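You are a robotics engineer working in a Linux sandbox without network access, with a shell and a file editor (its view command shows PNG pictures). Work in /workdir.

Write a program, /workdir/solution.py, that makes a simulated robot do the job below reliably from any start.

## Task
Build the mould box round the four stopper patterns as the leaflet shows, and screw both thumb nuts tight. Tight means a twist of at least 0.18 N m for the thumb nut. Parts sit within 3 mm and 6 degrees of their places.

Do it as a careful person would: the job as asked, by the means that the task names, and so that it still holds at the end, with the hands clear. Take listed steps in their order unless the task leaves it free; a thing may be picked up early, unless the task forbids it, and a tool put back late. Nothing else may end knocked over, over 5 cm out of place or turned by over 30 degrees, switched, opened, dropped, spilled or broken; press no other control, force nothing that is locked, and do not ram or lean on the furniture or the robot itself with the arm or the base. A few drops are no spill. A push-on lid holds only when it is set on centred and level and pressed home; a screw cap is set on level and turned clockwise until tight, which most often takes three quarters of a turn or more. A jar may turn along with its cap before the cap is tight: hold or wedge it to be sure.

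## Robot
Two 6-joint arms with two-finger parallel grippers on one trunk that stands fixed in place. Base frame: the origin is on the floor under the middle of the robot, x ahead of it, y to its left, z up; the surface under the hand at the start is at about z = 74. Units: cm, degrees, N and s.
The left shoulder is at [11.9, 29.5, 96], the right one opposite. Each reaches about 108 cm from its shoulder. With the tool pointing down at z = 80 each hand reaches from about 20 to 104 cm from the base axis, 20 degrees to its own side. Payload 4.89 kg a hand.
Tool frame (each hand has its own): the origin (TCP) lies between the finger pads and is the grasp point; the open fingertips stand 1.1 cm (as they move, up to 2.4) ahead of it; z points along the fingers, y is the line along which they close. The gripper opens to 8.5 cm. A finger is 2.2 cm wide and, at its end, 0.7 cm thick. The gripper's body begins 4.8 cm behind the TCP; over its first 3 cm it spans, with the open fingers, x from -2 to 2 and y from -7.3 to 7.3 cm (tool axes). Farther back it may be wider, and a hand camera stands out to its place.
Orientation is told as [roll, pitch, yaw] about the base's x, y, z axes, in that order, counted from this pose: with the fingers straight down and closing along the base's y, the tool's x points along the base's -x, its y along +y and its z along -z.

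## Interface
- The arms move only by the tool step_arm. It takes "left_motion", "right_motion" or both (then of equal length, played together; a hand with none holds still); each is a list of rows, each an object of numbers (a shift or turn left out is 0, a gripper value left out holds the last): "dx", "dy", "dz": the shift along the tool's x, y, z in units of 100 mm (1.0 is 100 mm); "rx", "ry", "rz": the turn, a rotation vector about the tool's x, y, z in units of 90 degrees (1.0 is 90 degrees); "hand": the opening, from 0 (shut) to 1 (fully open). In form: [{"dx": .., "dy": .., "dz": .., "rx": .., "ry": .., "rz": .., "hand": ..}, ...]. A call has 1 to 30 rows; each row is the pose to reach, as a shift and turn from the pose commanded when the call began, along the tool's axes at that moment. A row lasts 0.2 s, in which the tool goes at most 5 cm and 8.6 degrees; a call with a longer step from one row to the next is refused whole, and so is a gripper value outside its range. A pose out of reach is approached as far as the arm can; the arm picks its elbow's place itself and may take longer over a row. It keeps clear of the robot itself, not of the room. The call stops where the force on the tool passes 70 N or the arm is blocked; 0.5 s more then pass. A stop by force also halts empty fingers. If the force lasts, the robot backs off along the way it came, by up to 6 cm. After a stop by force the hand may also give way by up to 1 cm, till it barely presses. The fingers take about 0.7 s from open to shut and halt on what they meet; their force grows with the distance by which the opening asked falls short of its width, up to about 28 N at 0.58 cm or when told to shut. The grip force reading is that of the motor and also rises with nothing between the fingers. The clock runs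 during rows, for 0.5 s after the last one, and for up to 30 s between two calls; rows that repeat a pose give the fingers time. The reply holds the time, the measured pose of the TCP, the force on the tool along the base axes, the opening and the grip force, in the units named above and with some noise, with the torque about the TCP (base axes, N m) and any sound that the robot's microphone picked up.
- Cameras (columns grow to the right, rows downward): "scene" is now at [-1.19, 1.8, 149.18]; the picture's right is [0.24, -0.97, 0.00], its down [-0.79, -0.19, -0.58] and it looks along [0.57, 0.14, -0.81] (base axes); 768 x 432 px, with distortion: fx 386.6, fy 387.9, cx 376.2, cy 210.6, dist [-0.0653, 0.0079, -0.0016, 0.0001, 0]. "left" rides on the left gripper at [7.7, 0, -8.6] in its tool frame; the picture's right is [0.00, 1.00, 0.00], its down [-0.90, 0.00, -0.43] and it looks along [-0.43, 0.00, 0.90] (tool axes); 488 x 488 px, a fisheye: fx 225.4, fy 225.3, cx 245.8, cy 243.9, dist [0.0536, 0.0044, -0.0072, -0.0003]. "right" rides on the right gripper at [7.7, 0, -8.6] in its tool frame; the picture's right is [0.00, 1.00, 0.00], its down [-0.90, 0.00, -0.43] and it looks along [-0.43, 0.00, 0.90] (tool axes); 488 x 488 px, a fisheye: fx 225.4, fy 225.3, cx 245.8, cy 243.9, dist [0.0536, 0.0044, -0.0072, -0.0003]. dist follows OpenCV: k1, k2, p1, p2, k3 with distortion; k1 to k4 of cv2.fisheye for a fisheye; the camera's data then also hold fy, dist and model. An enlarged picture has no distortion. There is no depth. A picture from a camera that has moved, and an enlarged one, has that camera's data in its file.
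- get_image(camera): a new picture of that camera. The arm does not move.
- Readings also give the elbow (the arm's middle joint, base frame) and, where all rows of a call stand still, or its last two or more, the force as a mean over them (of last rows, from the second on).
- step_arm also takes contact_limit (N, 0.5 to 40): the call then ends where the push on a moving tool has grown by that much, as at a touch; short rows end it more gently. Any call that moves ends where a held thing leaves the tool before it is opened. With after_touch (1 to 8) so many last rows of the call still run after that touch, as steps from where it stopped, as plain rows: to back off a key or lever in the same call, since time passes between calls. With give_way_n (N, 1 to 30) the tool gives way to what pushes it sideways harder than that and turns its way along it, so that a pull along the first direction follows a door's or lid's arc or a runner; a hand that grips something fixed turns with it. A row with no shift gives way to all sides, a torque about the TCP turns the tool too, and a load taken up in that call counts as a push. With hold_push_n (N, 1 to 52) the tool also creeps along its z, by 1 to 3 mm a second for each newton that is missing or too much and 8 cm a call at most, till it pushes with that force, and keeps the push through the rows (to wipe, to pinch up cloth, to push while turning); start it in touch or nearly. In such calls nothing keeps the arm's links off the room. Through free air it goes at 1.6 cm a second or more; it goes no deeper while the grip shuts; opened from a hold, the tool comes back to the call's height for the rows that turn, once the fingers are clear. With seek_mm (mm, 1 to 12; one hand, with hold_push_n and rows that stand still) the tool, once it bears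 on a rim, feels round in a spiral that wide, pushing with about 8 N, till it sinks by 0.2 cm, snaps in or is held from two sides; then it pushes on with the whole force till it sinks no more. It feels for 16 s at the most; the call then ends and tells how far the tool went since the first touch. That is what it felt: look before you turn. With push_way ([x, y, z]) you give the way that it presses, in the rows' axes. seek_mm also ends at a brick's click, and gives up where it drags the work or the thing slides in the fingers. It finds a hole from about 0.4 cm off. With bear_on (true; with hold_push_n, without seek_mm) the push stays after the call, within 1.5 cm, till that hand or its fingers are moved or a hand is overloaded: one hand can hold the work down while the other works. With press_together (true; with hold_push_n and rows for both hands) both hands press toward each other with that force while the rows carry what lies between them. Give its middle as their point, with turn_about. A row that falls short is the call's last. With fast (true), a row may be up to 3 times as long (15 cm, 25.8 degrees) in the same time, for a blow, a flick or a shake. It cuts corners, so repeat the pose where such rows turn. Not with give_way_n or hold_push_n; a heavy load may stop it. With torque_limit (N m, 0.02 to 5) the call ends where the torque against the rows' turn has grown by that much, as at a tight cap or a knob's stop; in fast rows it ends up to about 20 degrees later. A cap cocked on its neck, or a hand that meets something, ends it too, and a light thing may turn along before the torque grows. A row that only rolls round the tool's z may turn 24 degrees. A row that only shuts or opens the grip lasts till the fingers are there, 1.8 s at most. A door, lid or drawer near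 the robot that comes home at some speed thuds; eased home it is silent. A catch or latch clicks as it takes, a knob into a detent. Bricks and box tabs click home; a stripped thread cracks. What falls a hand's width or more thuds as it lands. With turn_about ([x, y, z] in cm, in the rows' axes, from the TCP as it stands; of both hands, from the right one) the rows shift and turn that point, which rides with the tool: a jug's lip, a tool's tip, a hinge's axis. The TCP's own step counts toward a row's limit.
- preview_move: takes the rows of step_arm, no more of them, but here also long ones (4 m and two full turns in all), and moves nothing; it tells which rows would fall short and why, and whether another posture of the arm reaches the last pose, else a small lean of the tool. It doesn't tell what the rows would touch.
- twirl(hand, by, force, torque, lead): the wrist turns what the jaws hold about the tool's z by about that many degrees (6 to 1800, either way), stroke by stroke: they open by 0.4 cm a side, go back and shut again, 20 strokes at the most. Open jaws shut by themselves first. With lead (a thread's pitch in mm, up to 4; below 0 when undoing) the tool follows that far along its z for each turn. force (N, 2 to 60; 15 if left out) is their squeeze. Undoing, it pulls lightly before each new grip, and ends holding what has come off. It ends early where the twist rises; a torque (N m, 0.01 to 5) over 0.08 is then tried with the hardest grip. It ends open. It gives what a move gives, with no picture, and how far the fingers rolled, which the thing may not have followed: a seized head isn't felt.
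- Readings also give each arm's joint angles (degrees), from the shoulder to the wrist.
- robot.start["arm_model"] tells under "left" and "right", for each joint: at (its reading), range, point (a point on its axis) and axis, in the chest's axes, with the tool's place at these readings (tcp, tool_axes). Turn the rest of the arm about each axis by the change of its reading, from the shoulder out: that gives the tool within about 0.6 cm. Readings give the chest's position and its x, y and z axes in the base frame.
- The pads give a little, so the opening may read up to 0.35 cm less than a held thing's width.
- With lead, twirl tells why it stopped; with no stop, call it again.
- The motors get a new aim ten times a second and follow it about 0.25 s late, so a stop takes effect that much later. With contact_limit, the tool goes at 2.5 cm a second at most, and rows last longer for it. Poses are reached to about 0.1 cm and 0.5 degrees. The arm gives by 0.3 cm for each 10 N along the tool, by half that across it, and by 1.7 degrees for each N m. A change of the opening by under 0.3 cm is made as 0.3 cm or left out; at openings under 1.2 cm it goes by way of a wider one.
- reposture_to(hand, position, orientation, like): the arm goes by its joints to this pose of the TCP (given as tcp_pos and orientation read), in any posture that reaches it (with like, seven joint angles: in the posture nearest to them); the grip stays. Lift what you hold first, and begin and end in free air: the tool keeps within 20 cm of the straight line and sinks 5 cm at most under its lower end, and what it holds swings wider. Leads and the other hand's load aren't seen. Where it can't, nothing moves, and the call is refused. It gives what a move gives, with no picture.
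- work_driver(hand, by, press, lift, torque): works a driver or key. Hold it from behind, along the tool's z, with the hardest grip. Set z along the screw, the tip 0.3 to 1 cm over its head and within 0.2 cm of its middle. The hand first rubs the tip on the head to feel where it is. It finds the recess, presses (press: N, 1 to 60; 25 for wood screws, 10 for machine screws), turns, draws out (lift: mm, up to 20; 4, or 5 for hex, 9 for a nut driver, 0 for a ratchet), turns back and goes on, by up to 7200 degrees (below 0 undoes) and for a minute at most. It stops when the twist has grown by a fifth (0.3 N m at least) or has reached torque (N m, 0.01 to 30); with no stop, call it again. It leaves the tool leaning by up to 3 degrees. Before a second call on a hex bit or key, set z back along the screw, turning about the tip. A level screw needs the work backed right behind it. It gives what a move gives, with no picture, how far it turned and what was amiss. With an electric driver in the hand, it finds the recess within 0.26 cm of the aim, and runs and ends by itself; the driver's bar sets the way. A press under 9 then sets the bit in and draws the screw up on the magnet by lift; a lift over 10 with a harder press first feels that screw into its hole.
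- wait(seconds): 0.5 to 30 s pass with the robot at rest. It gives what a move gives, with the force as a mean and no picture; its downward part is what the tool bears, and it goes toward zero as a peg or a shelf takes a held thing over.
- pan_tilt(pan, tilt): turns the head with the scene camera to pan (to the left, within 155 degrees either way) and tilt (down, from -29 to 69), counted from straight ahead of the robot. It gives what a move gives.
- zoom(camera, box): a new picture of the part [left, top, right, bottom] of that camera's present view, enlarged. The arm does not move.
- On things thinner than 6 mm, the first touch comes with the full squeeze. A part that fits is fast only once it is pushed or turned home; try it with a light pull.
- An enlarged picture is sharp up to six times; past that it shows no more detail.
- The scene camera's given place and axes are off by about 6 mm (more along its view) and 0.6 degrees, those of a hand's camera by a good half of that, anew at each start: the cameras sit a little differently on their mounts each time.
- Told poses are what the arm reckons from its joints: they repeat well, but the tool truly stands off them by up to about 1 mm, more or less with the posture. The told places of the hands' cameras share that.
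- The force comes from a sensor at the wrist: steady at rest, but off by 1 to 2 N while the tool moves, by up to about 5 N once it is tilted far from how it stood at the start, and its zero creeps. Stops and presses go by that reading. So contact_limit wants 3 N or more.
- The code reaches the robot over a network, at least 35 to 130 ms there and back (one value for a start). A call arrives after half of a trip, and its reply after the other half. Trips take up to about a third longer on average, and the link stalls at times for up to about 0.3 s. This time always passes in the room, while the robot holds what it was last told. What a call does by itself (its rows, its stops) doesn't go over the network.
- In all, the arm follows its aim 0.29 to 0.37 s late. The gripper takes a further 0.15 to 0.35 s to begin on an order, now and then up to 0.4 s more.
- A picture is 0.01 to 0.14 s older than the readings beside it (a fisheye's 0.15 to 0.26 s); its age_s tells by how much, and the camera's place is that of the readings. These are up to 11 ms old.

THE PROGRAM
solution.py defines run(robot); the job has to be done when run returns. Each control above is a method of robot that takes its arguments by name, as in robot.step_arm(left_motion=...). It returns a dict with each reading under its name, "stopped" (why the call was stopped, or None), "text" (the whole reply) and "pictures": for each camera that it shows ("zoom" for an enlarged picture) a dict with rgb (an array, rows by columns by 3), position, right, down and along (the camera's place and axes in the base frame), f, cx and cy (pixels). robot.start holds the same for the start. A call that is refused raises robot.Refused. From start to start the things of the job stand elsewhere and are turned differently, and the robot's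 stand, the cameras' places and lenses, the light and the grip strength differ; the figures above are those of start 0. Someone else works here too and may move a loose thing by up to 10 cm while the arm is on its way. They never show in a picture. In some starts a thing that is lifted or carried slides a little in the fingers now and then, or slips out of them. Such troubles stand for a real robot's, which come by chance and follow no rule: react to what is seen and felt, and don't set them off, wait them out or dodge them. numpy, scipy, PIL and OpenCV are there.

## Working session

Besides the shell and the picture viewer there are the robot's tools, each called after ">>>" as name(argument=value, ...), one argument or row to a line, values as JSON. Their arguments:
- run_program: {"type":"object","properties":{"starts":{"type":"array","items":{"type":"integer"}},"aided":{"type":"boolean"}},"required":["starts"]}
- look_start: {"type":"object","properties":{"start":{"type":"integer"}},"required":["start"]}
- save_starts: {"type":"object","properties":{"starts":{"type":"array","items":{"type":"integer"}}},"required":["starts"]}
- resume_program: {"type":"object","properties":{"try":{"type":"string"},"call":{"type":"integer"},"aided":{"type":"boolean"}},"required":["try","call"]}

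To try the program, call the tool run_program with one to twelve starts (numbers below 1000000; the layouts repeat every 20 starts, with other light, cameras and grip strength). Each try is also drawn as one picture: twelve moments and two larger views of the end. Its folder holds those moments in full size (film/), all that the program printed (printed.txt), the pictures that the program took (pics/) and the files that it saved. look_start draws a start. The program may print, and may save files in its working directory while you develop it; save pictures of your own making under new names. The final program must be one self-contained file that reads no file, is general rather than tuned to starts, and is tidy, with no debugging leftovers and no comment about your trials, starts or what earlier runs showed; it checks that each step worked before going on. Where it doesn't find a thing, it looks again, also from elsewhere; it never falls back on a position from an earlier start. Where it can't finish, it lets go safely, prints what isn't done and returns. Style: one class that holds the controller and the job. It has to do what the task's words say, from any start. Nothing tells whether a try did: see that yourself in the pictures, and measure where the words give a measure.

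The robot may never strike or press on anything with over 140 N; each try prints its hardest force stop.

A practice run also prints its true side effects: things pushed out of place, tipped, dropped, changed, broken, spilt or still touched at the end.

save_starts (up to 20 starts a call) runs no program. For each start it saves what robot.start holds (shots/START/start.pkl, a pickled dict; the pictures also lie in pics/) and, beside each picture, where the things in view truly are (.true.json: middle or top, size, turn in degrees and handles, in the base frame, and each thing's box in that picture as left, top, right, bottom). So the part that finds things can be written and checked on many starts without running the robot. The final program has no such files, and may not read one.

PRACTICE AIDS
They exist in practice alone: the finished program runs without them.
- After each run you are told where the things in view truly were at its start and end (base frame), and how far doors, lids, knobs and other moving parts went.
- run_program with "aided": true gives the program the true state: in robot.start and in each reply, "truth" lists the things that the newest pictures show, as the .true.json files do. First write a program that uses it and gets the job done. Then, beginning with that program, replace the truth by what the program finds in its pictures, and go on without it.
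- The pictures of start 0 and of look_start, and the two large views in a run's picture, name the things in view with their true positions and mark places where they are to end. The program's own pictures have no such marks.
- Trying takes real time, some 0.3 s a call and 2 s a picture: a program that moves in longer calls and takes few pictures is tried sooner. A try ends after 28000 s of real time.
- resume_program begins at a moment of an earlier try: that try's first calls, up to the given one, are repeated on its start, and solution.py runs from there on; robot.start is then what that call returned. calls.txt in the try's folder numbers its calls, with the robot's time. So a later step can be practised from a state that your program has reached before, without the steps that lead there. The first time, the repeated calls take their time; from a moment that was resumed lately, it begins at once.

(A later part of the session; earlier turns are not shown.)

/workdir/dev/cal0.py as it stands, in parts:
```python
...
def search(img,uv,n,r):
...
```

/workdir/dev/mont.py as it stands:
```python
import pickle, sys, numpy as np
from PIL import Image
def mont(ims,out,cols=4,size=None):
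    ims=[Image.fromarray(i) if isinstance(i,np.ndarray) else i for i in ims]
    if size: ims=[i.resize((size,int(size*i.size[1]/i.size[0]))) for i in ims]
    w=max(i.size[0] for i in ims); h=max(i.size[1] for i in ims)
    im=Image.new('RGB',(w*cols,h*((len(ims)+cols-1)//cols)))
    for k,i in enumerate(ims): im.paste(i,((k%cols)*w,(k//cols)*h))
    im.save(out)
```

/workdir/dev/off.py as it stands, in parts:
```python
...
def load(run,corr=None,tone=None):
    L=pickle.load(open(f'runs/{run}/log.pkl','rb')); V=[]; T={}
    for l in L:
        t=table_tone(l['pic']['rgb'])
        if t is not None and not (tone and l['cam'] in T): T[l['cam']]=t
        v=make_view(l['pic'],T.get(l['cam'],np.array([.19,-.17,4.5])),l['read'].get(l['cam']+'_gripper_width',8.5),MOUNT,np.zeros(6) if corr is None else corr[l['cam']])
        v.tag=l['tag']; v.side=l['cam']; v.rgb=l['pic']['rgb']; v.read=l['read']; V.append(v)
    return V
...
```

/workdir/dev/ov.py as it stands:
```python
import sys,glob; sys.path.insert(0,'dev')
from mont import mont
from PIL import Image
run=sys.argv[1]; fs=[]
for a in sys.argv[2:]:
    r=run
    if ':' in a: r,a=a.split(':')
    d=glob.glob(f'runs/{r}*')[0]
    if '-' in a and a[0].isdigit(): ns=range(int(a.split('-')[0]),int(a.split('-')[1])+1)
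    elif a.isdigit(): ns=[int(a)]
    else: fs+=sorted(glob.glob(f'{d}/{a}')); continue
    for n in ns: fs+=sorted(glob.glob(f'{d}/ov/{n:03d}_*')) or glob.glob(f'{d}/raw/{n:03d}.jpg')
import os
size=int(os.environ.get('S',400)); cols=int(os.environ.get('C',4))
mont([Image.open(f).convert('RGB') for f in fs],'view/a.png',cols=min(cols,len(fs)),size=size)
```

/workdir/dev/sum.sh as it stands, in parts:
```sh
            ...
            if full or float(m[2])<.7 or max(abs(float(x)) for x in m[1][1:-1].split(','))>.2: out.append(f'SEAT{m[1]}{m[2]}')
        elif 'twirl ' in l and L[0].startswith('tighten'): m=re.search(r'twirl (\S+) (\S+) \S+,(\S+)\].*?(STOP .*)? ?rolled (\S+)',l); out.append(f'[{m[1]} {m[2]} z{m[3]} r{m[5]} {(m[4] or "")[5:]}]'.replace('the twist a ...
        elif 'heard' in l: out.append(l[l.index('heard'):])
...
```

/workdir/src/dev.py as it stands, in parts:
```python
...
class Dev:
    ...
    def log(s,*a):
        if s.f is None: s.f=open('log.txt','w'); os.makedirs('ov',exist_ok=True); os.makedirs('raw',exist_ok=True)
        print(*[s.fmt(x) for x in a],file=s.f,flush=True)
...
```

View /workdir/view/a.png

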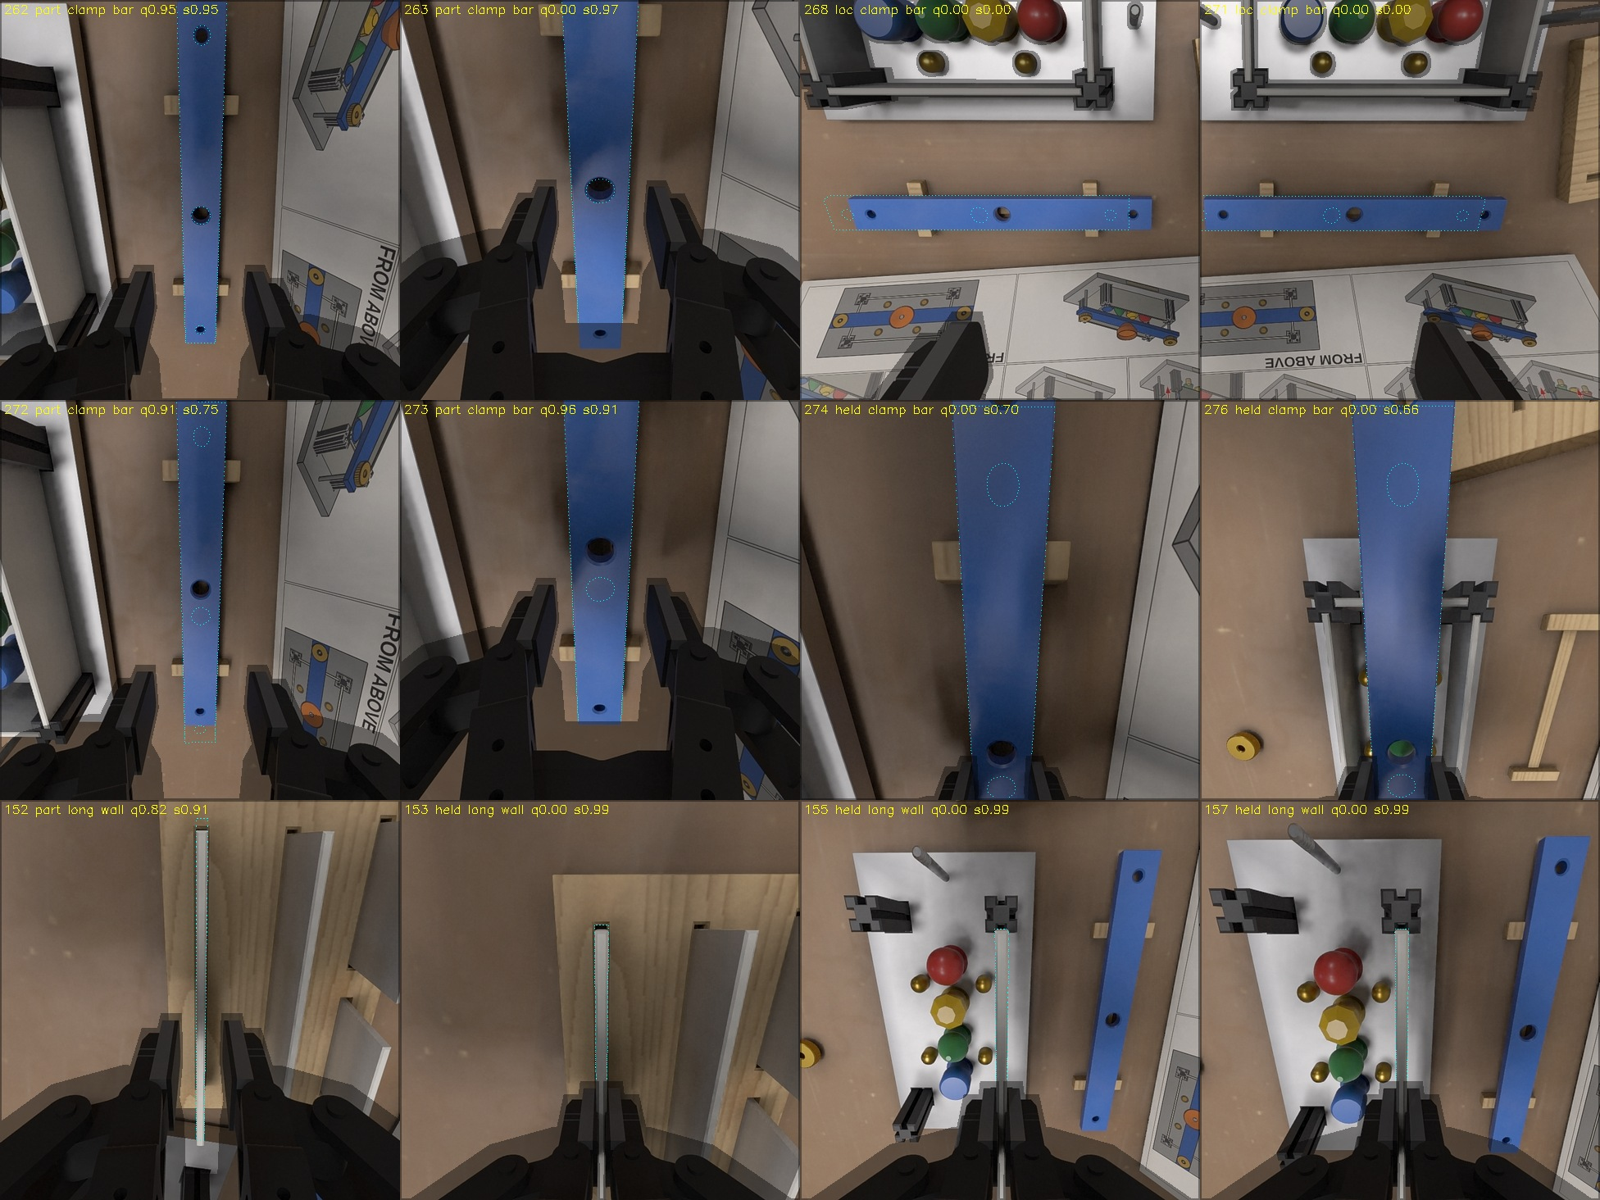

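```bash
cd /workdir && for s in 4 5 10; do echo "## $s"; awk '/===== thumb nut/{f=1} /===== funnel/{f=0} f' runs/012_start$s/log.txt | grep 'twirl\|seated\|=====\|turned\|touch:' | sed 's/ e \[[^]]*\]//; s/the twist at the wrist rose to the torque asked for/TQ/' | cut -c1-190; awk '/===== funnel/{f=1} f' runs/012_start$s/log.txt | grep 'seated\|touch:\|pressed' ; done
```

```text
## 4
===== thumb nut [-11.2,0.]
touch: left 0.56 of 0.90
turned: left 0.51
   . 909 l t1963 n0 twirl 1106 0.06 [67.06,3.3,85.96] [0.2,-0.1,-170.1] F [0.7,-0.9,-0.9] M [0.12,0.14,0.03] w 4.20 0.10  rolled 920.0
   . 910 l t1991 n0 twirl 186 0.06 [67.15,3.32,85.92] [-0.4,0.3,2.7] F [-0.1,-0.9,-1.] M [0.1,0.02,0.02] w 4.20 0.00  rolled 187.0
twirled: left 0.33
  fit seated #332 thumb nut [67.13,3.27,83.06] yaw 90.09 d [-0.03,0.03,0.05] [0.26,0.28,0.] q 0.00 sup 0.93
===== thumb nut [11.2,0.]
touch: left 0.51 of 0.90
turned: left 0.48
   . 932 l t2087 n0 twirl 1013 0.06 [67.08,25.71,85.89] [0.5,0.,-150.3] F [0.8,-1.4,-0.8] M [0.2,0.16,0.03] w 4.13 0.00  rolled 930.0
   . 933 l t2109 n0 twirl 83 0.06 [67.01,25.63,85.89] [0.4,-0.5,-112.6] F [0.7,-0.5,-0.7] M [0.05,0.15,0.03] w 4.13 0.10  rolled 83.0
twirled: left 0.33
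  fit seated #340 thumb nut [67.06,25.66,83.01] yaw 89.99 d [-0.01,0.1,-0.02] [-1.12,-1.37,0.] q 0.00 sup 0.95
===== tighten
   . 941 l t2189 n0 twirl 3600 0.06 [67.03,25.74,85.71] [0.6,-0.5,-149.7] F [0.5,-0.7,-1.1] M [0.07,0.11,0.03] w 4.13 0.00  rolled 1050.0
   . 942 l t2223 n0 twirl 2550 0.06 [67.06,25.73,85.64] [-0.7,0.3,21.9] F [0.,-1.1,-0.8] M [0.13,0.05,0.05] w 4.13 0.10 STOP TQ rolled 181.0
   . 943 l t2238 n0 twirl -180 0.26 [67.04,25.73,85.67] [-0.7,0.1,-2.5] F [0.5,-1.3,-0.6] M [0.16,0.12,0.04] w 4.13 0.20 STOP TQ rolled -29.0
   . 949 l t2260 n0 twirl 3600 0.26 [67.09,3.33,85.78] [-0.1,0.,-44.6] F [0.7,-1.2,-0.2] M [0.14,0.13,0.06] w 4.23 0.00 STOP TQ rolled 8.0
  fit seated #343 thumb nut [67.12,3.27,83.09] yaw 90.18 d [-0.05,0.,0.28] [0.29,0.46,-0.] q 0.00 sup 0.97
  fit seated #344 thumb nut [67.13,3.28,83.1] yaw 90.18 d [-0.04,-0.,0.29] [-0.08,0.11,-0.] q 0.00 sup 0.93
  fit seated #345 thumb nut [67.11,3.3,83.14] yaw 90.18 d [-0.02,0.02,0.33] [0.35,0.11,-0.] q 0.00 sup 0.95
   . 961 l t2288 n0 twirl 3600 0.26 [67.05,25.73,85.78] [-0.1,-0.2,-5.6] F [0.2,-0.9,-1.] M [0.1,0.06,0.03] w 4.13 0.00 STOP TQ rolled 0.0
  fit seated #347 thumb nut [67.09,25.7,82.8] yaw 90.14 d [-0.,-0.02,-0.01] [0.76,0.18,-0.] q 0.00 sup 0.94
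   . 969 l t2312 n0 twirl 3600 0.26 [67.03,3.37,85.77] [0.,0.1,-47.] F [0.2,-1.5,-0.6] M [0.19,0.07,0.04] w 4.23 0.00 STOP TQ rolled 16.0
  fit seated #349 thumb nut [67.12,3.28,83.1] yaw 90.18 d [-0.05,-0.01,0.28] [0.04,0.03,0.] q 0.00 sup 0.96
  fit seated #350 thumb nut [67.1,3.33,83.18] yaw 90.18 d [0.,0.,0.37] [-0.43,-1.49,0.] q 0.00 sup 0.88
  fit seated #351 thumb nut [67.09,3.31,83.19] yaw 90.17 d [-0.01,0.02,0.37] [0.26,-0.41,-0.] q 0.00 sup 0.94
touch: left -0.04 of 1.30
pressed: left -0.04 off [0.04,-0.01,0.04]
  fit seated #359 funnel [66.91,14.48,81.51] yaw 90.12 d [-0.05,0.04,-0.01] [0.33,0.76,-0.] q 0.00 sup 0.99
## 5
===== thumb nut [-11.2,0.]
touch: left 0.55 of 0.90
turned: left 0.51
   . 548 r t1017 n0 twirl 1112 0.06 [70.42,-1.35,85.83] [0.2,-0.6,-125.7] F [-0.1,0.7,-0.6] M [-0.09,-0.02,0.] w 4.16 0.10  rolled 940.0
   . 549 r t1043 n0 twirl 172 0.06 [70.45,-1.34,85.85] [-0.3,-0.6,-117.3] F [0.,-0.1,-0.7] M [0.03,0.,-0.01] w 4.16 0.00  rolled 172.0
twirled: left 0.27
  fit seated #194 thumb nut [70.43,-1.36,83.17] yaw 153.85 d [-0.02,0.04,0.14] [-0.26,-0.48,-0.] q 0.00 sup 0.98
===== thumb nut [11.2,0.]
touch: left 0.53 of 0.90
turned: left 0.49
   . 571 r t1144 n0 twirl 1028 0.06 [50.3,8.42,85.81] [-0.4,-0.1,-115.4] F [0.3,0.8,-0.3] M [-0.09,0.04,-0.01] w 4.16 0.10  rolled 930.0
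   . 572 r t1167 n0 twirl 98 0.06 [50.29,8.49,85.85] [-0.3,0.,-93.2] F [-0.1,0.3,-0.4] M [-0.03,-0.02,0.] w 4.16 0.00  rolled 99.0
twirled: left 0.33
  fit seated #202 thumb nut [50.26,8.44,83.18] yaw 153.88 d [0.03,0.09,0.16] [-0.38,-0.34,0.] q 0.00 sup 0.97
===== tighten
   . 580 r t1252 n0 twirl 3600 0.06 [50.27,8.43,85.54] [0.5,0.6,-114.9] F [-0.3,0.3,-0.5] M [-0.03,-0.03,-0.02] w 4.16 0.00  rolled 1050.0
   . 581 r t1278 n0 twirl 2550 0.06 [50.26,8.41,85.55] [-0.5,-0.3,73.8] F [0.2,0.3,-0.5] M [-0.02,0.03,-0.01] w 4.16 0.10 STOP TQ rolled 51.0
   . 582 r t1313 n0 twirl -180 0.26 [50.23,8.5,85.63] [-0.4,-0.4,83.6] F [0.1,0.1,-0.4] M [0.,0.,0.] w 4.16 0.00  rolled -180.0
   . 588 r t1351 n0 twirl 3600 0.26 [70.41,-1.33,85.71] [0.,-0.2,28.2] F [-0.1,0.4,-0.2] M [-0.03,-0.01,-0.01] w 4.16 0.20 STOP it turns too hard, or the strokes slip, at about 0.23 N m roll
  fit seated #205 thumb nut [70.41,-1.3,83.04] yaw 154.25 d [-0.02,-0.01,0.2] [0.43,-0.39,-0.] q 0.00 sup 0.89
   . 596 r t1375 n0 twirl 3600 0.26 [50.2,8.39,85.81] [-0.1,-0.1,25.6] F [0.4,-0.1,-0.7] M [0.02,0.06,-0.01] w 4.16 0.00 STOP TQ rolled 7.0
  fit seated #207 thumb nut [50.23,8.42,82.87] yaw 154.31 d [-0.,-0.02,0.05] [0.3,-0.09,0.] q 0.00 sup 0.97
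   . 604 r t1402 n0 twirl 3600 0.26 [70.41,-1.31,85.79] [0.,-0.1,48.3] F [0.,0.1,-0.6] M [0.01,0.,0.01] w 4.16 0.00 STOP TQ rolled 46.0
  fit seated #209 thumb nut [70.41,-1.28,83.06] yaw 154.25 d [-0.01,-0.04,0.22] [0.36,-0.56,-0.] q 0.00 sup 0.90
   . 612 r t1451 n0 twirl 3600 0.26 [50.24,8.41,85.84] [-0.3,0.,26.2] F [-0.1,0.4,-0.4] M [-0.03,-0.02,0.] w 4.16 0.00 STOP TQ rolled 171.0
  fit seated #211 thumb nut [50.23,8.39,82.86] yaw 154.31 d [-0.03,0.,0.03] [0.32,-0.27,0.] q 0.00 sup 0.94
touch: left 0.04 of 1.30
pressed: left -0.08 off [-0.01,0.03,0.08]
  fit seated #219 funnel [60.28,3.53,81.56] yaw 154.27 d [0.,0.01,0.04] [0.09,0.61,-0.] q 0.00 sup 1.00
## 10
===== thumb nut [-11.2,0.]
touch: left 0.54 of 0.90
turned: left 0.49
   . 569 r t1102 n0 twirl 1052 0.06 [71.57,-10.04,85.82] [-0.1,0.5,-136.9] F [-0.1,0.4,0.6] M [-0.03,-0.01,0.02] w 4.12 0.10  rolled 920.0
   . 570 r t1126 n0 twirl 132 0.06 [71.55,-10.12,85.8] [0.5,0.5,-88.6] F [0.2,1.1,0.] M [-0.13,0.04,0.02] w 4.12 0.10  rolled 132.0
twirled: left 0.24
  fit seated #202 thumb nut [71.56,-10.07,83.12] yaw 92.47 d [-0.04,0.09,0.11] [-0.35,0.09,-0.] q 0.00 sup 0.99
===== thumb nut [11.2,0.]
touch: left 0.62 of 0.90
turned: left 0.58
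   . 592 r t1227 n0 twirl 1384 0.06 [70.57,12.31,85.92] [0.1,0.4,-117.3] F [0.8,0.3,0.] M [-0.02,0.12,0.01] w 4.12 0.00  rolled 930.0
   . 593 r t1268 n0 twirl 454 0.06 [70.55,12.33,85.81] [0.2,-0.3,-32.1] F [0.7,-0.1,-0.2] M [0.05,0.12,0.01] w 4.12 0.00  rolled 455.0
twirled: left 0.22
  fit seated #210 thumb nut [70.6,12.28,83.03] yaw 92.24 d [0.,0.06,0.03] [-0.06,-0.36,0.] q 0.00 sup 0.94
===== tighten
   . 602 l t1355 n0 twirl 3600 0.06 [70.47,12.41,85.51] [0.3,0.3,-110.6] F [-0.2,0.2,0.] M [-0.06,0.,-0.02] w 4.12 0.10 STOP TQ rolled 803.0
   . 603 l t1367 n0 twirl -180 0.26 [70.45,12.34,85.55] [0.1,-0.3,69.7] F [-0.4,0.,-0.2] M [-0.01,-0.04,-0.01] w 4.12 0.10  rolled -180.0
   . 609 l t1453 n0 twirl 3600 0.26 [71.46,-9.98,85.56] [-0.2,-0.6,-108.3] F [0.1,0.,-0.3] M [-0.01,0.02,-0.01] w 4.12 0.00 STOP TQ rolled 993.0
  fit seated #213 thumb nut [71.42,-10.03,82.69] yaw 92.49 d [-0.06,0.02,-0.12] [-0.23,-1.73,0.] q 0.00 sup 0.89
   . 617 l t1482 n0 twirl 3600 0.26 [70.43,12.31,85.79] [0.1,-0.1,-105.6] F [-0.3,0.5,-0.4] M [-0.1,-0.01,-0.02] w 4.12 0.10 STOP TQ rolled 96.0
  fit seated #215 thumb nut [70.43,12.34,82.69] yaw 92.54 d [-0.06,-0.,-0.14] [-0.88,-1.41,-0.] q 0.00 sup 0.92
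   . 625 l t1507 n0 twirl 3600 0.26 [71.38,-9.92,85.8] [0.,-0.2,-27.6] F [-1.,-0.5,0.5] M [0.05,-0.15,-0.01] w 4.16 0.00 STOP TQ rolled 0.0
  fit seated #217 thumb nut [71.45,-10.03,82.82] yaw 92.49 d [-0.06,-0.03,-0.01] [1.46,-0.38,-0.] q 0.00 sup 0.93
touch: left -0.14 of 1.30
pressed: left -0.15 off [0.06,0.02,0.15]
  fit seated #225 funnel [71.,1.1,81.38] yaw 92.48 d [-0.04,0.07,-0.13] [-0.06,-0.09,0.] q 0.00 sup 0.99
```

```bash
cd /workdir && grep -A16 'edge True' runs/012_start4/log.txt | grep -v '   rest' | sed 's/ e \[[^]]*\]//' | cut -c1-170 | awk 'NR<12 || NR>51'; awk '/edge True/{n++} n==4' runs/012_start4/log.txt | sed 's/ e \[[^]]*\]//' | cut -c1-170 | sed -n 18,44p
```

```text
plan long wall left [48.56,18.54,74.29] pitch 0 slant 0 edge True steps 1 room 5.08 cost 12.03 direct False
   . 532 l t955 n12  [44.26,21.03,87.02] [0.5,0.1,-30.] F [1.2,-0.4,-0.4] M [0.05,0.2,0.05] w 7.49 0.10  
  fit part #195 long wall [50.07,21.11,74.31] yaw -30.01 d [0.03,0.,0.02] [-0.,-0.06,0.] q 0.89 sup 1.00
   . 534 l t960 n12 {'contact_limit': 6} [44.17,21.03,77.08] [0.5,0.1,-30.] F [0.3,-0.2,-0.4] M [0.04,0.06,0.05] w 7.49 0.10  
  fit part #196 long wall [50.15,21.11,74.31] yaw -29.92 d [0.07,-0.,-0.05] [0.,0.09,-0.] q 0.94 sup 0.97
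   . 536 l t962 n6 {'contact_limit': 6} [44.28,21.04,76.05] [0.5,0.1,-30.] F [0.4,-0.2,-0.4] M [0.03,0.09,0.04] w 7.49 0.10  
   . 537 l t964 n1  [44.41,20.99,76.82] [0.1,0.,-30.] F [0.7,1.1,7.2] M [0.23,0.23,0.01] w 0.63 3.40 STOP stopped in row 1 (left hand): the force on the tool passed its l
   . 538 l t965 n1  [44.39,20.98,76.82] [0.,0.,-30.] F [0.9,-0.2,3.7] M [0.1,0.16,0.01] w 1.40 0.20  
   . 539 l t967 n6  [44.33,20.97,79.62] [0.,0.1,-30.] F [0.5,-0.3,-1.3] M [0.04,0.1,0.01] w 1.40 0.00  
TROUBLE LookupError('the fingers missed the long wall')
   . 540 l t968 n2  [44.33,21.05,86.48] [0.,0.,-29.9] F [0.8,-0.8,-0.5] M [0.09,0.14,0.04] w 1.40 0.10  
   . 609 l t1210 n13 {'contact_limit': 6} [44.39,19.07,76.86] [0.3,-0.1,-29.] F [0.8,-0.3,-0.3] M [0.04,0.15,0.06] w 7.46 0.20  
  fit part #226 long wall [50.28,19.26,74.25] yaw -28.82 d [0.07,-0.,0.01] [-0.,-0.04,0.] q 0.90 sup 0.98
   . 611 l t1212 n6 {'contact_limit': 6} [44.51,19.03,75.97] [0.3,-0.1,-29.] F [0.9,-0.7,0.] M [0.09,0.17,0.05] w 7.46 0.10  
   . 612 l t1214 n1  [44.51,19.03,75.99] [0.4,-0.1,-29.] F [0.9,-0.6,0.] M [0.09,0.16,0.05] w 5.98 34.00  
  fit held #227 long wall [47.46,14.,74.18] yaw 151.17 d [-0.02,-0.06,0.02] [0.28,0.21,0.04] q 0.00 sup 0.98
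  fit held #227 long wall [47.46,14.,74.18] yaw 151.15 d [0.,0.,0.] [0.17,-0.02,0.06] q 0.00 sup 0.98
   . 614 l t1216 n6 {'contact_limit': 20} [44.49,19.02,79.] [0.4,-0.1,-29.] F [0.8,-0.3,-1.9] M [0.06,0.19,0.01] w 5.98 34.00  
   . 615 l t1220 n14  [54.,3.05,105.42] [-45.,-0.4,-44.9] F [-1.3,-0.9,-2.] M [-0.05,0.06,0.04] w 5.98 33.60  
  fit held #228 long wall [55.15,-2.81,106.28] yaw 135.15 d [-0.,-0.,-0.] [0.,0.02,-0.] q 0.00 sup 0.83
  fit held #228 long wall [54.99,-2.78,106.23] yaw 135.18 d [0.14,-0.09,-0.03] [-0.12,0.01,-0.05] q 0.00 sup 1.00
   . 617 r t1225 n23  [50.62,-7.45,112.99] [-44.8,-0.1,135.] F [1.4,-0.2,-0.8] M [0.05,0.05,0.08] w 2.17 0.00  
   . 618 r t1228 n8 {'contact_limit': 6} [53.53,-4.48,108.71] [-44.8,-0.1,135.] F [2.1,-0.4,-0.7] M [0.06,0.11,0.15] w 2.17 0.00  
   . 619 r t1231 n13 {'contact_limit': 5} [55.06,-2.99,106.54] [-44.8,-0.1,135.] F [1.5,-0.2,-0.5] M [0.02,0.08,0.08] w 2.17 0.00  
   . 620 r t1233 n1  [55.13,-2.97,106.51] [-44.7,0.7,135.] F [0.6,-1.8,-0.3] M [-0.08,0.1,0.08] w 0.38 30.40  
   . 621 l t1234 n1  [53.9,3.09,105.4] [-44.7,-0.2,-44.7] F [-1.7,-1.6,-0.9] M [0.09,-0.03,0.05] w 7.49 0.00  
   . 622 l t1237 n10  [58.39,7.57,111.75] [-44.7,-0.2,-44.7] F [-1.3,-1.3,-2.1] M [-0.06,0.08,0.02] w 7.49 0.00  
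   . 623 l t1241 n19  [42.16,62.04,107.91] [-0.2,0.3,-0.2] F [0.8,-0.7,-1.4] M [0.09,0.14,0.02] w 7.49 0.10  
  fit held #229 long wall [58.22,0.03,102.05] yaw 134.65 d [-0.01,-0.01,0.] [0.05,0.36,-0.06] q 0.00 sup 0.65
  fit held #229 long wall [58.,0.71,101.69] yaw 139.98 d [0.65,0.02,-0.48] [0.41,-7.33,0.24] q 0.00 sup 0.85
   . 625 r t1248 n23  [53.,-2.94,91.76] [0.,-0.2,0.4] F [0.1,0.1,-0.1] M [-0.03,-0.01,0.01] w 0.38 29.60  
  fit held #230 long wall [53.68,-2.97,85.05] yaw 0.56 d [0.,-0.,-0.] [-0.1,-0.,-0.] q 0.00 sup 0.44
  fit held #230 long wall [53.17,-2.99,85.39] yaw 0.54 d [-0.47,-0.01,0.41] [-0.64,8.13,-0.03] q 0.00 sup 0.93
SLIDE [-0.47,-0.01,0.41,-0.64,8.13,-0.03]
   . 627 r t1253 n12 {'contact_limit': 6} [52.63,-3.01,81.01] [0.6,-8.1,0.4] F [-0.4,0.3,-0.4] M [-0.05,-0.08,0.] w 0.38 30.20 STOP stopped in row 12 (right hand): touch 
   . 628 r t1256 n10 {'hold_push_n': 15} [52.75,-2.94,80.02] [0.6,-8.,0.4] F [-0.2,-0.9,15.1] M [-0.15,0.23,0.] w 0.38 30.00  
   . 629 r t1258 n6 {'hold_push_n': 2} [52.66,-2.98,80.01] [0.6,-8.1,0.4] F [0.9,0.6,2.] M [-0.07,0.06,-0.01] w 0.38 30.00  
  fit held #231 long wall [53.06,-2.96,74.02] yaw 0.50 d [0.05,-0.03,0.] [0.02,0.01,0.25] q 0.00 sup 0.87
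  fit held #231 long wall [53.3,-2.89,74.25] yaw 0.57 d [0.24,0.07,0.23] [0.57,-0.15,0.07] q 0.00 sup 1.00
   . 631 r t1259 n1  [52.64,-2.98,79.88] [0.6,-8.,0.4] F [0.2,0.4,-0.6] M [-0.06,0.,-0.01] w 1.19 0.20  
   . 632 r t1261 n6  [52.61,-3.01,82.89] [0.6,-8.1,0.4] F [0.6,0.5,-1.] M [-0.07,0.04,-0.02] w 1.19 0.00  
plan long wall left [53.08,-2.96,77.] pitch -0.00 slant 0 edge False steps 0 room 5.90 cost 0.69 direct True
   . 633 r t1266 n22  [41.7,-62.03,107.78] [0.1,-0.1,0.] F [-0.3,0.5,-0.5] M [-0.08,-0.04,0.02] w 1.19 0.00  
   . 634 l t1271 n22  [52.86,-3.02,87.99] [-0.2,0.2,-0.1] F [0.9,0.1,-0.9] M [-0.03,0.16,0.04] w 1.75 0.10  
  fit part #232 long wall [53.49,-2.91,74.] yaw 0.53 d [0.42,0.06,0.] [-0.13,-0.,0.53] q 0.75 sup 0.99
   . 636 l t1274 n7 {'contact_limit': 6} [53.45,-2.96,83.5] [-0.2,0.2,0.4] F [0.7,-0.6,0.] M [0.1,0.13,0.06] w 1.75 0.00  
  fit part #233 long wall [53.51,-2.89,74.] yaw 0.55 d [0.01,0.02,0.] [-0.02,-0.,0.02] q 0.77 sup 1.00
   . 638 l t1276 n5 {'contact_limit': 6} [53.49,-2.89,81.25] [-0.2,0.2,0.4] F [1.3,-0.4,-0.1] M [0.06,0.24,0.04] w 1.75 0.10  
   . 639 l t1278 n6 {'contact_limit': 6} [53.47,-2.89,80.37] [-0.2,0.2,0.4] F [1.4,-0.4,0.1] M [0.04,0.25,0.04] w 1.75 0.00  
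   . 640 l t1279 n1  [53.48,-2.88,80.26] [-0.1,-0.3,0.4] F [1.8,-0.7,-0.2] M [0.12,0.29,0.04] w 0.38 30.30  
  fit held #234 long wall [53.5,-2.89,74.] yaw 0.47 d [0.02,0.,0.] [-0.,0.,0.13] q 0.00 sup 1.00
  fit held #234 long wall [53.48,-2.89,74.04] yaw 0.48 d [-0.02,0.,0.04] [-0.01,0.2,0.02] q 0.00 sup 1.00
```

```bash
cd /workdir && python - <<'P'
import json,glob,numpy as np
for s in range(20):
    T={}
    for f in glob.glob(f'shots/{s}/pics/*.true.json'):
        for t in json.load(open(f))['things']:
            if 'wall' in t['name'] or 'rack' in t['name']:
                p=t['centre']; T[(t['name'],round(p[0]),round(p[1]))]=(t['name'],np.array(p),t.get('yaw'),t.get('size'))
    print(s,[(v[0],v[1].tolist(),v[2]) for v in T.values()])
P
grep -h 'survey plate' runs/01[0-2]*/log.txt | grep -o 'lon[^ ]* lon[^ ]* sho[^ ]* sho[^ ]*'; grep -h 'fit part.*wall' runs/012_start{5,10}/log.txt | cut -c1-70 | awk 'NR%2==1'
```

```text
0 [('long wall', [50.2, 46.4, 77.5], -90.0), ('long wall', [54.6, 46.4, 77.5], -90.0), ('short wall', [59.0, 51.2, 77.5], -90.0)]
1 [('long wall', [64.7, 33.6, 77.5], -65.0), ('long wall', [68.7, 35.5, 77.5], -65.0), ('short wall', [70.7, 41.7, 77.5], -65.0)]
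2 [('long wall', [56.0, 33.9, 77.5], -102.0), ('long wall', [60.3, 33.0, 77.5], -102.0), ('short wall', [65.6, 36.8, 77.5], -102.0), ('short wall', [63.7, 27.4, 77.5], -102.0)]
3 [('long wall', [55.1, 41.3, 77.5], -86.0), ('long wall', [59.5, 41.6, 77.5], -86.0), ('short wall', [63.6, 46.7, 77.5], -86.0)]
4 [('long wall', [68.0, 40.4, 77.5], -78.0), ('long wall', [72.3, 41.3, 77.5], -78.0), ('short wall', [75.6, 46.9, 77.5], -78.0)]
5 [('long wall', [68.8, 27.0, 77.5], -90.0), ('long wall', [73.2, 27.0, 77.5], -90.0), ('short wall', [77.6, 31.8, 77.5], -90.0)]
6 [('long wall', [57.8, 43.4, 77.5], -93.0), ('long wall', [62.2, 43.2, 77.5], -93.0), ('short wall', [66.8, 47.8, 77.5], -93.0)]
7 [('long wall', [58.1, 31.7, 77.5], -88.0), ('long wall', [62.5, 31.8, 77.5], -88.0), ('short wall', [66.7, 36.7, 77.5], -88.0)]
8 [('long wall', [49.9, 24.0, 77.5], -68.0), ('long wall', [54.0, 25.7, 77.5], -68.0), ('short wall', [56.3, 31.8, 77.5], -68.0)]
9 [('long wall', [67.6, 37.1, 77.5], -91.0), ('long wall', [72.0, 37.0, 77.5], -91.0), ('short wall', [76.5, 41.7, 77.5], -91.0)]
10 [('long wall', [71.2, 29.4, 77.5], -110.0), ('long wall', [75.4, 27.9, 77.5], -110.0), ('short wall', [81.1, 30.9, 77.5], -110.0), ('short wall', [77.9, 21.9, 77.5], -110.0)]
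11 [('long wall', [63.9, 36.2, 77.5], -84.0), ('long wall', [68.3, 36.6, 77.5], -84.0), ('short wall', [72.2, 41.9, 77.5], -84.0), ('short wall', [73.1, 32.3, 77.5], -84.0)]
12 [('long wall', [52.4, 40.2, 77.5], -83.0), ('long wall', [56.7, 40.7, 77.5], -83.0), ('short wall', [60.5, 46.0, 77.5], -83.0)]
13 [('long wall', [65.1, 36.0, 77.5], -88.0), ('long wall', [69.4, 36.2, 77.5], -88.0), ('short wall', [73.7, 41.1, 77.5], -88.0)]
14 [('long wall', [51.9, 29.0, 77.5], -88.0), ('long wall', [56.3, 29.1, 77.5], -88.0), ('short wall', [60.5, 34.1, 77.5], -88.0)]
15 [('long wall', [63.1, 40.4, 77.5], -98.0), ('long wall', [67.4, 39.8, 77.5], -98.0), ('short wall', [72.4, 43.9, 77.5], -98.0)]
16 [('long wall', [68.8, 27.0, 77.5], -90.0), ('long wall', [73.2, 27.0, 77.5], -90.0), ('short wall', [77.6, 31.8, 77.5], -90.0)]
17 [('long wall', [66.2, 47.0, 77.5], -103.0), ('long wall', [70.5, 46.0, 77.5], -103.0), ('short wall', [75.8, 49.7, 77.5], -103.0)]
18 [('long wall', [62.7, 27.9, 77.5], -95.0), ('long wall', [67.1, 27.5, 77.5], -95.0), ('short wall', [71.9, 31.9, 77.5], -95.0)]
19 [('long wall', [50.1, 52.2, 77.5], -106.0), ('long wall', [54.3, 50.9, 77.5], -106.0), ('short wall', [59.9, 54.3, 77.5], -106.0)]
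lon0.84(56,34) lon0.64(60,33) sho0.69(64,28) sho0.68(66,37)
lon0.77(55,41) lon0.71(59,42) sho0.73(64,37) sho0.72(63,46)
lon0.75(73,41) lon0.69(68,40) sho0.80(76,47) sho0.77(78,37)
lon0.78(58,43) lon0.61(62,43) sho0.72(67,38) sho0.59(67,48)
lon0.78(68,37) lon0.74(64,36) sho0.79(72,42) sho0.79(73,32)
lon0.76(55,41) lon0.70(59,41) sho0.72(64,37) sho0.72(64,47)
lon0.75(55,41) lon0.70(59,41) sho0.73(64,47) sho0.72(64,37)
lon0.85(58,32) lon0.69(62,32) sho0.79(67,37) sho0.71(67,27)
lon0.82(54,26) lon0.82(50,24) sho0.77(56,32) sho0.76(60,23)
lon0.83(55,46) lon0.77(50,46) sho0.72(59,51) sho0.71(59,42)
lon0.82(71,29) lon0.62(75,28) sho0.77(81,31) sho0.72(78,22)
lon0.78(63,40) lon0.66(72,40) sho0.63(67,36) sho0.57(68,44)
lon0.70(66,47) lon0.62(75,45) sho0.47(70,42) sho0.36(72,50)
lon0.83(56,34) lon0.63(60,33) sho0.68(64,28) sho0.66(66,37)
lon0.74(73,41) lon0.68(68,40) sho0.78(76,47) sho0.76(78,37)
lon0.76(73,27) lon0.74(69,27) sho0.79(78,32) sho0.78(78,22)
lon0.83(72,37) lon0.82(68,37) sho0.80(77,42) sho0.80(77,32)
  fit part #147 long wall [68.89,27.1,74.5] yaw 89.84 d [0.06,0.15,0.]
  fit part #155 long wall [73.27,27.03,74.5] yaw 89.96 d [-0.08,0.13,0
  fit part #163 short wall [77.7,22.24,74.5] yaw 89.79 d [-0.09,0.12,0
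  fit part #171 short wall [77.7,31.85,74.5] yaw 89.86 d [0.05,0.24,0.
  fit part #155 long wall [71.12,29.35,74.5] yaw 70.06 d [-0.09,0.1,0.
  fit part #163 long wall [75.26,27.85,74.5] yaw 70.09 d [-0.11,0.17,0
  fit part #171 short wall [81.04,30.86,74.5] yaw 70.10 d [-0.05,0.22,
  fit part #179 short wall [77.78,21.79,74.5] yaw 70.03 d [-0.19,0.19,
```

```bash
cd /workdir && python - <<'P'
import glob,re
for f in sorted(glob.glob('runs/01*/log.txt')+glob.glob('runs/009*/log.txt')):
    L=open(f).read().split('\n'); kind=''
    for i,l in enumerate(L):
        if l.startswith('====='): kind=l[6:20]
        if 'held thing left' in l:
            prev=[x for x in L[max(0,i-14):i] if x.startswith('   .')]
            g=lambda x:(re.search(r't(\d+) n(\d+)',x).groups(),re.search(r' (\[[-\d.]+,[-\d.]+,[-\d.]+\])',x)[1])
            print(f[5:16],kind,[g(x) for x in prev[-2:]],'->',g(l),re.search(r' e (\S+)',l)[1],re.search(r'row \d+',l)[0])
P
S=400 C=4 python dev/ov.py 012_start2 103 105 131 133 012_start9:156-159
```

```text
Traceback (most recent call last):
  File "<stdin>", line 9, in <module>
TypeError: 'NoneType' object is not subscriptable
```

View /workdir/view/a.png

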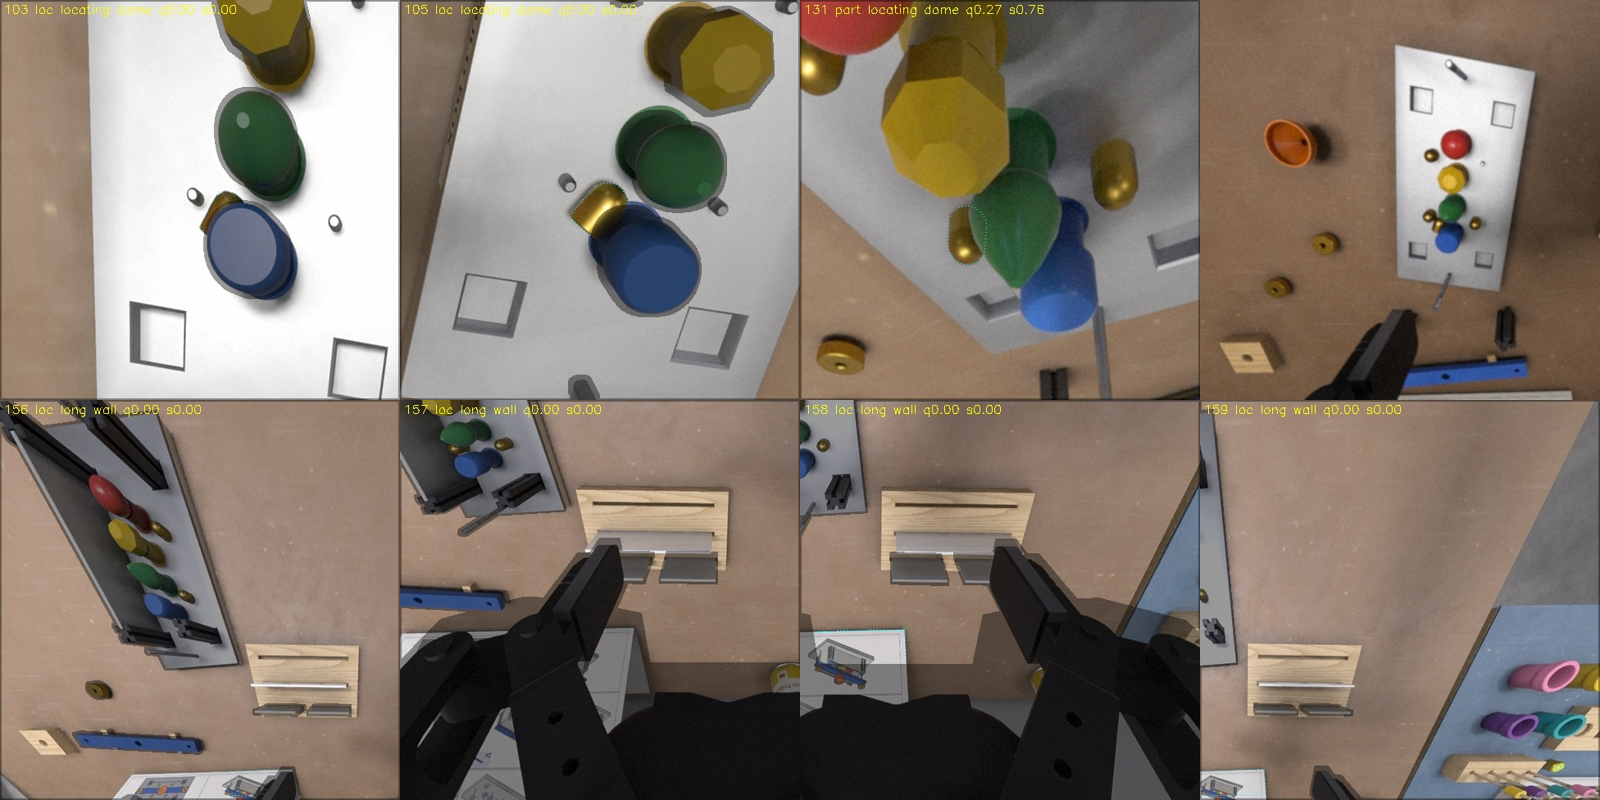

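```bash
cd /workdir && python - <<'P'
import glob,re
for f in sorted(glob.glob('runs/01*/log.txt')+glob.glob('runs/009*/log.txt')):
    L=open(f).read().split('\n'); kind=''
    for i,l in enumerate(L):
        if l.startswith('====='): kind=l[6:20]
        if 'held thing left' in l:
            prev=[x for x in L[max(0,i-14):i] if x.startswith('   .')]
            g=lambda x:' '.join(re.findall(r' t\d+| n\d+',x)[:2])+re.search(r' (\[[-\d.]+,[-\d.]+,[-\d.]+\])',x)[1]
            print(f[5:16],kind,[g(x) for x in prev[-2:]],'->',g(l),re.search(r' e (\S+)',l)[1],re.search(r'row \d+',l)[0])
P
grep -B8 'dome slipped' runs/012_start2/log.txt | cut -c1-230;  grep -B5 'pattern slipped' runs/012_start2/log.txt | cut -c1-230
```

```text
   . 250 r t424 n11 {'contact_limit': 6} [53.08,-31.3,79.12] [-0.1,-0.1,0.1] e [0.02,-0.04,-0.01] F [0.6,-0.1,1.] M [0.,0.08,0.03] w 2.80 0.00  
  fit part #97 locating dome [53.47,-31.27,74.] yaw 0.00 d [0.02,-0.02,-0.] [0.,-0.,0.] q 0.73 sup 0.87
   . 252 r t426 n11 {'contact_limit': 6} [53.1,-31.29,76.75] [-0.1,-0.1,0.1] e [0.03,-0.01,0.03] F [1.,-0.3,0.8] M [0.02,0.14,0.02] w 2.80 0.10  
   . 253 r t428 n1  [53.1,-31.29,76.75] [-0.1,-0.1,0.1] e [0.02,-0.01,0.02] F [1.1,-0.6,0.7] M [0.07,0.15,0.02] w 1.36 28.60  
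  fit held #98 locating dome [53.47,-31.32,74.] yaw 0.12 d [0.02,-0.03,0.] [0.01,0.,-0.] q 0.00 sup 0.88
  fit held #98 locating dome [53.45,-31.32,74.02] yaw 0.12 d [-0.02,0.,0.02] [0.14,0.55,0.] q 0.00 sup 0.90
   . 255 r t430 n6 {'contact_limit': 20} [53.1,-31.3,79.75] [-0.1,-0.1,0.1] e [0.01,-0.02,0.01] F [0.9,-0.2,0.4] M [0.02,0.13,-0.01] w 1.36 29.00  
   . 256 r t434 n18  [61.44,1.24,88.8] [0.,-0.3,80.8] e [0.,0.02,0.02] F [0.5,-0.4,0.4] M [0.04,0.05,0.01] w 0.00 23.70 STOP stopped in row 18 (right hand): the held thing left the tool;  
TROUBLE LookupError('the locating dome slipped out of the fingers')
   . 93 r t160 n1  [70.59,-32.29,78.12] [-0.1,-0.1,0.1] e [0.03,-0.02,0.04] F [1.,-0.3,1.] M [0.03,0.14,0.] w 2.64 28.60  
  fit held #43 drum pattern [70.56,-32.31,73.99] yaw 0.13 d [0.04,-0.02,0.] [0.07,0.03,0.01] q 0.00 sup 0.96
  fit held #43 drum pattern [70.61,-32.31,73.83] yaw 0.13 d [0.05,0.,-0.15] [-0.07,2.39,0.] q 0.00 sup 0.94
   . 95 r t162 n6 {'contact_limit': 20} [70.55,-32.29,81.1] [-0.1,-0.1,0.1] e [-0.01,-0.02,0.01] F [0.3,-0.1,0.] M [0.,0.05,-0.02] w 2.64 28.60  
   . 96 r t165 n17  [63.71,4.06,90.28] [-0.4,0.2,-9.5] e [0.08,-0.17,0.16] F [0.9,-0.5,1.] M [0.07,0.12,0.01] w 0.00 18.40 STOP stopped in row 14 (right hand): the held thing left the tool;  
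TROUBLE LookupError('the drum pattern slipped out of the fingers')Traceback (most recent call last):
  File "<stdin>", line 9, in <module>
TypeError: 'NoneType' object is not subscriptable
```

```bash
cd /workdir && python - <<'P'
import glob,re
for f in sorted(glob.glob('runs/01*/log.txt')+glob.glob('runs/009*/log.txt')):
    L=open(f).read().split('\n'); kind=''
    for i,l in enumerate(L):
        if l.startswith('====='): kind=l[6:20]
        if 'held thing left' in l:
            prev=[x for x in L[max(0,i-14):i] if x.startswith('   .')]
            g=lambda x:' '.join(re.findall(r' t[\d.]+| n\d+',x)[:2])+re.search(r'(\[ ?[-\d.]+, ?[-\d.]+, ?[-\d.]+\])',x)[1]
            print(f[5:16],kind,[g(x) for x in prev[-2:]],'->',g(l),re.findall(r'row \d+',l))
P
```

```text
009_start0/ faceted patter [' t221  n1[35.06,-18.16,78.41]', ' t223  n6[35.04,-18.2,81.32]'] ->  t225  n17[39.02,-9.52,89.99] ['row 6']
010_start2/ drum pattern [ [' t161  n1[70.58,-32.25,78.24]', ' t163  n6[70.57,-32.25,81.15]'] ->  t165  n17[68.92,-23.93,89.75] ['row 6']
011_start3/ thumb nut [11. [' t1205  n1[62.9,-10.6,76.71]', ' t1207  n6[62.88,-10.59,79.69]'] ->  t1208  n16[62.61,-7.67,91.06] ['row 4']
011_start8/ corner post [8 [' t462  n5[69.31,25.91,80.88]', ' t463  n1[69.31,25.91,80.88]'] ->  t465  n6[69.25,25.95,83.89] ['row 6']
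012_start0/ long wall [0., [' t669  n1[50.18,46.47,80.7]', ' t671  n6[50.12,46.44,83.72]'] ->  t673  n26[51.2,39.68,91.7] ['row 7']
012_start15 short wall [-8 [' t1200  n1[65.08,8.94,81.03]', ' t1202  n6[65.03,8.97,84.03]'] ->  t1204  n12[56.3,5.99,92.73] ['row 7']
012_start2/ drum pattern [ [' t160  n1[70.59,-32.29,78.12]', ' t162  n6[70.55,-32.29,81.1]'] ->  t165  n17[63.71,4.06,90.28] ['row 14']
012_start2/ locating dome  [' t428  n1[53.1,-31.29,76.75]', ' t430  n6[53.1,-31.3,79.75]'] ->  t434  n18[61.44,1.24,88.8] ['row 18']
012_start4/ long wall [0., [' t1049  n12[45.07,21.25,76.99]', ' t1051  n6[45.07,21.22,76.05]'] ->  t1053  n1[45.26,21.26,76.77] ['row 1']
012_start9/ long wall [0., [' t768  n6[72.17,36.99,80.75]', ' t770  n1[72.16,36.99,80.75]'] ->  t772  n6[72.09,36.99,83.75] ['row 6']
```

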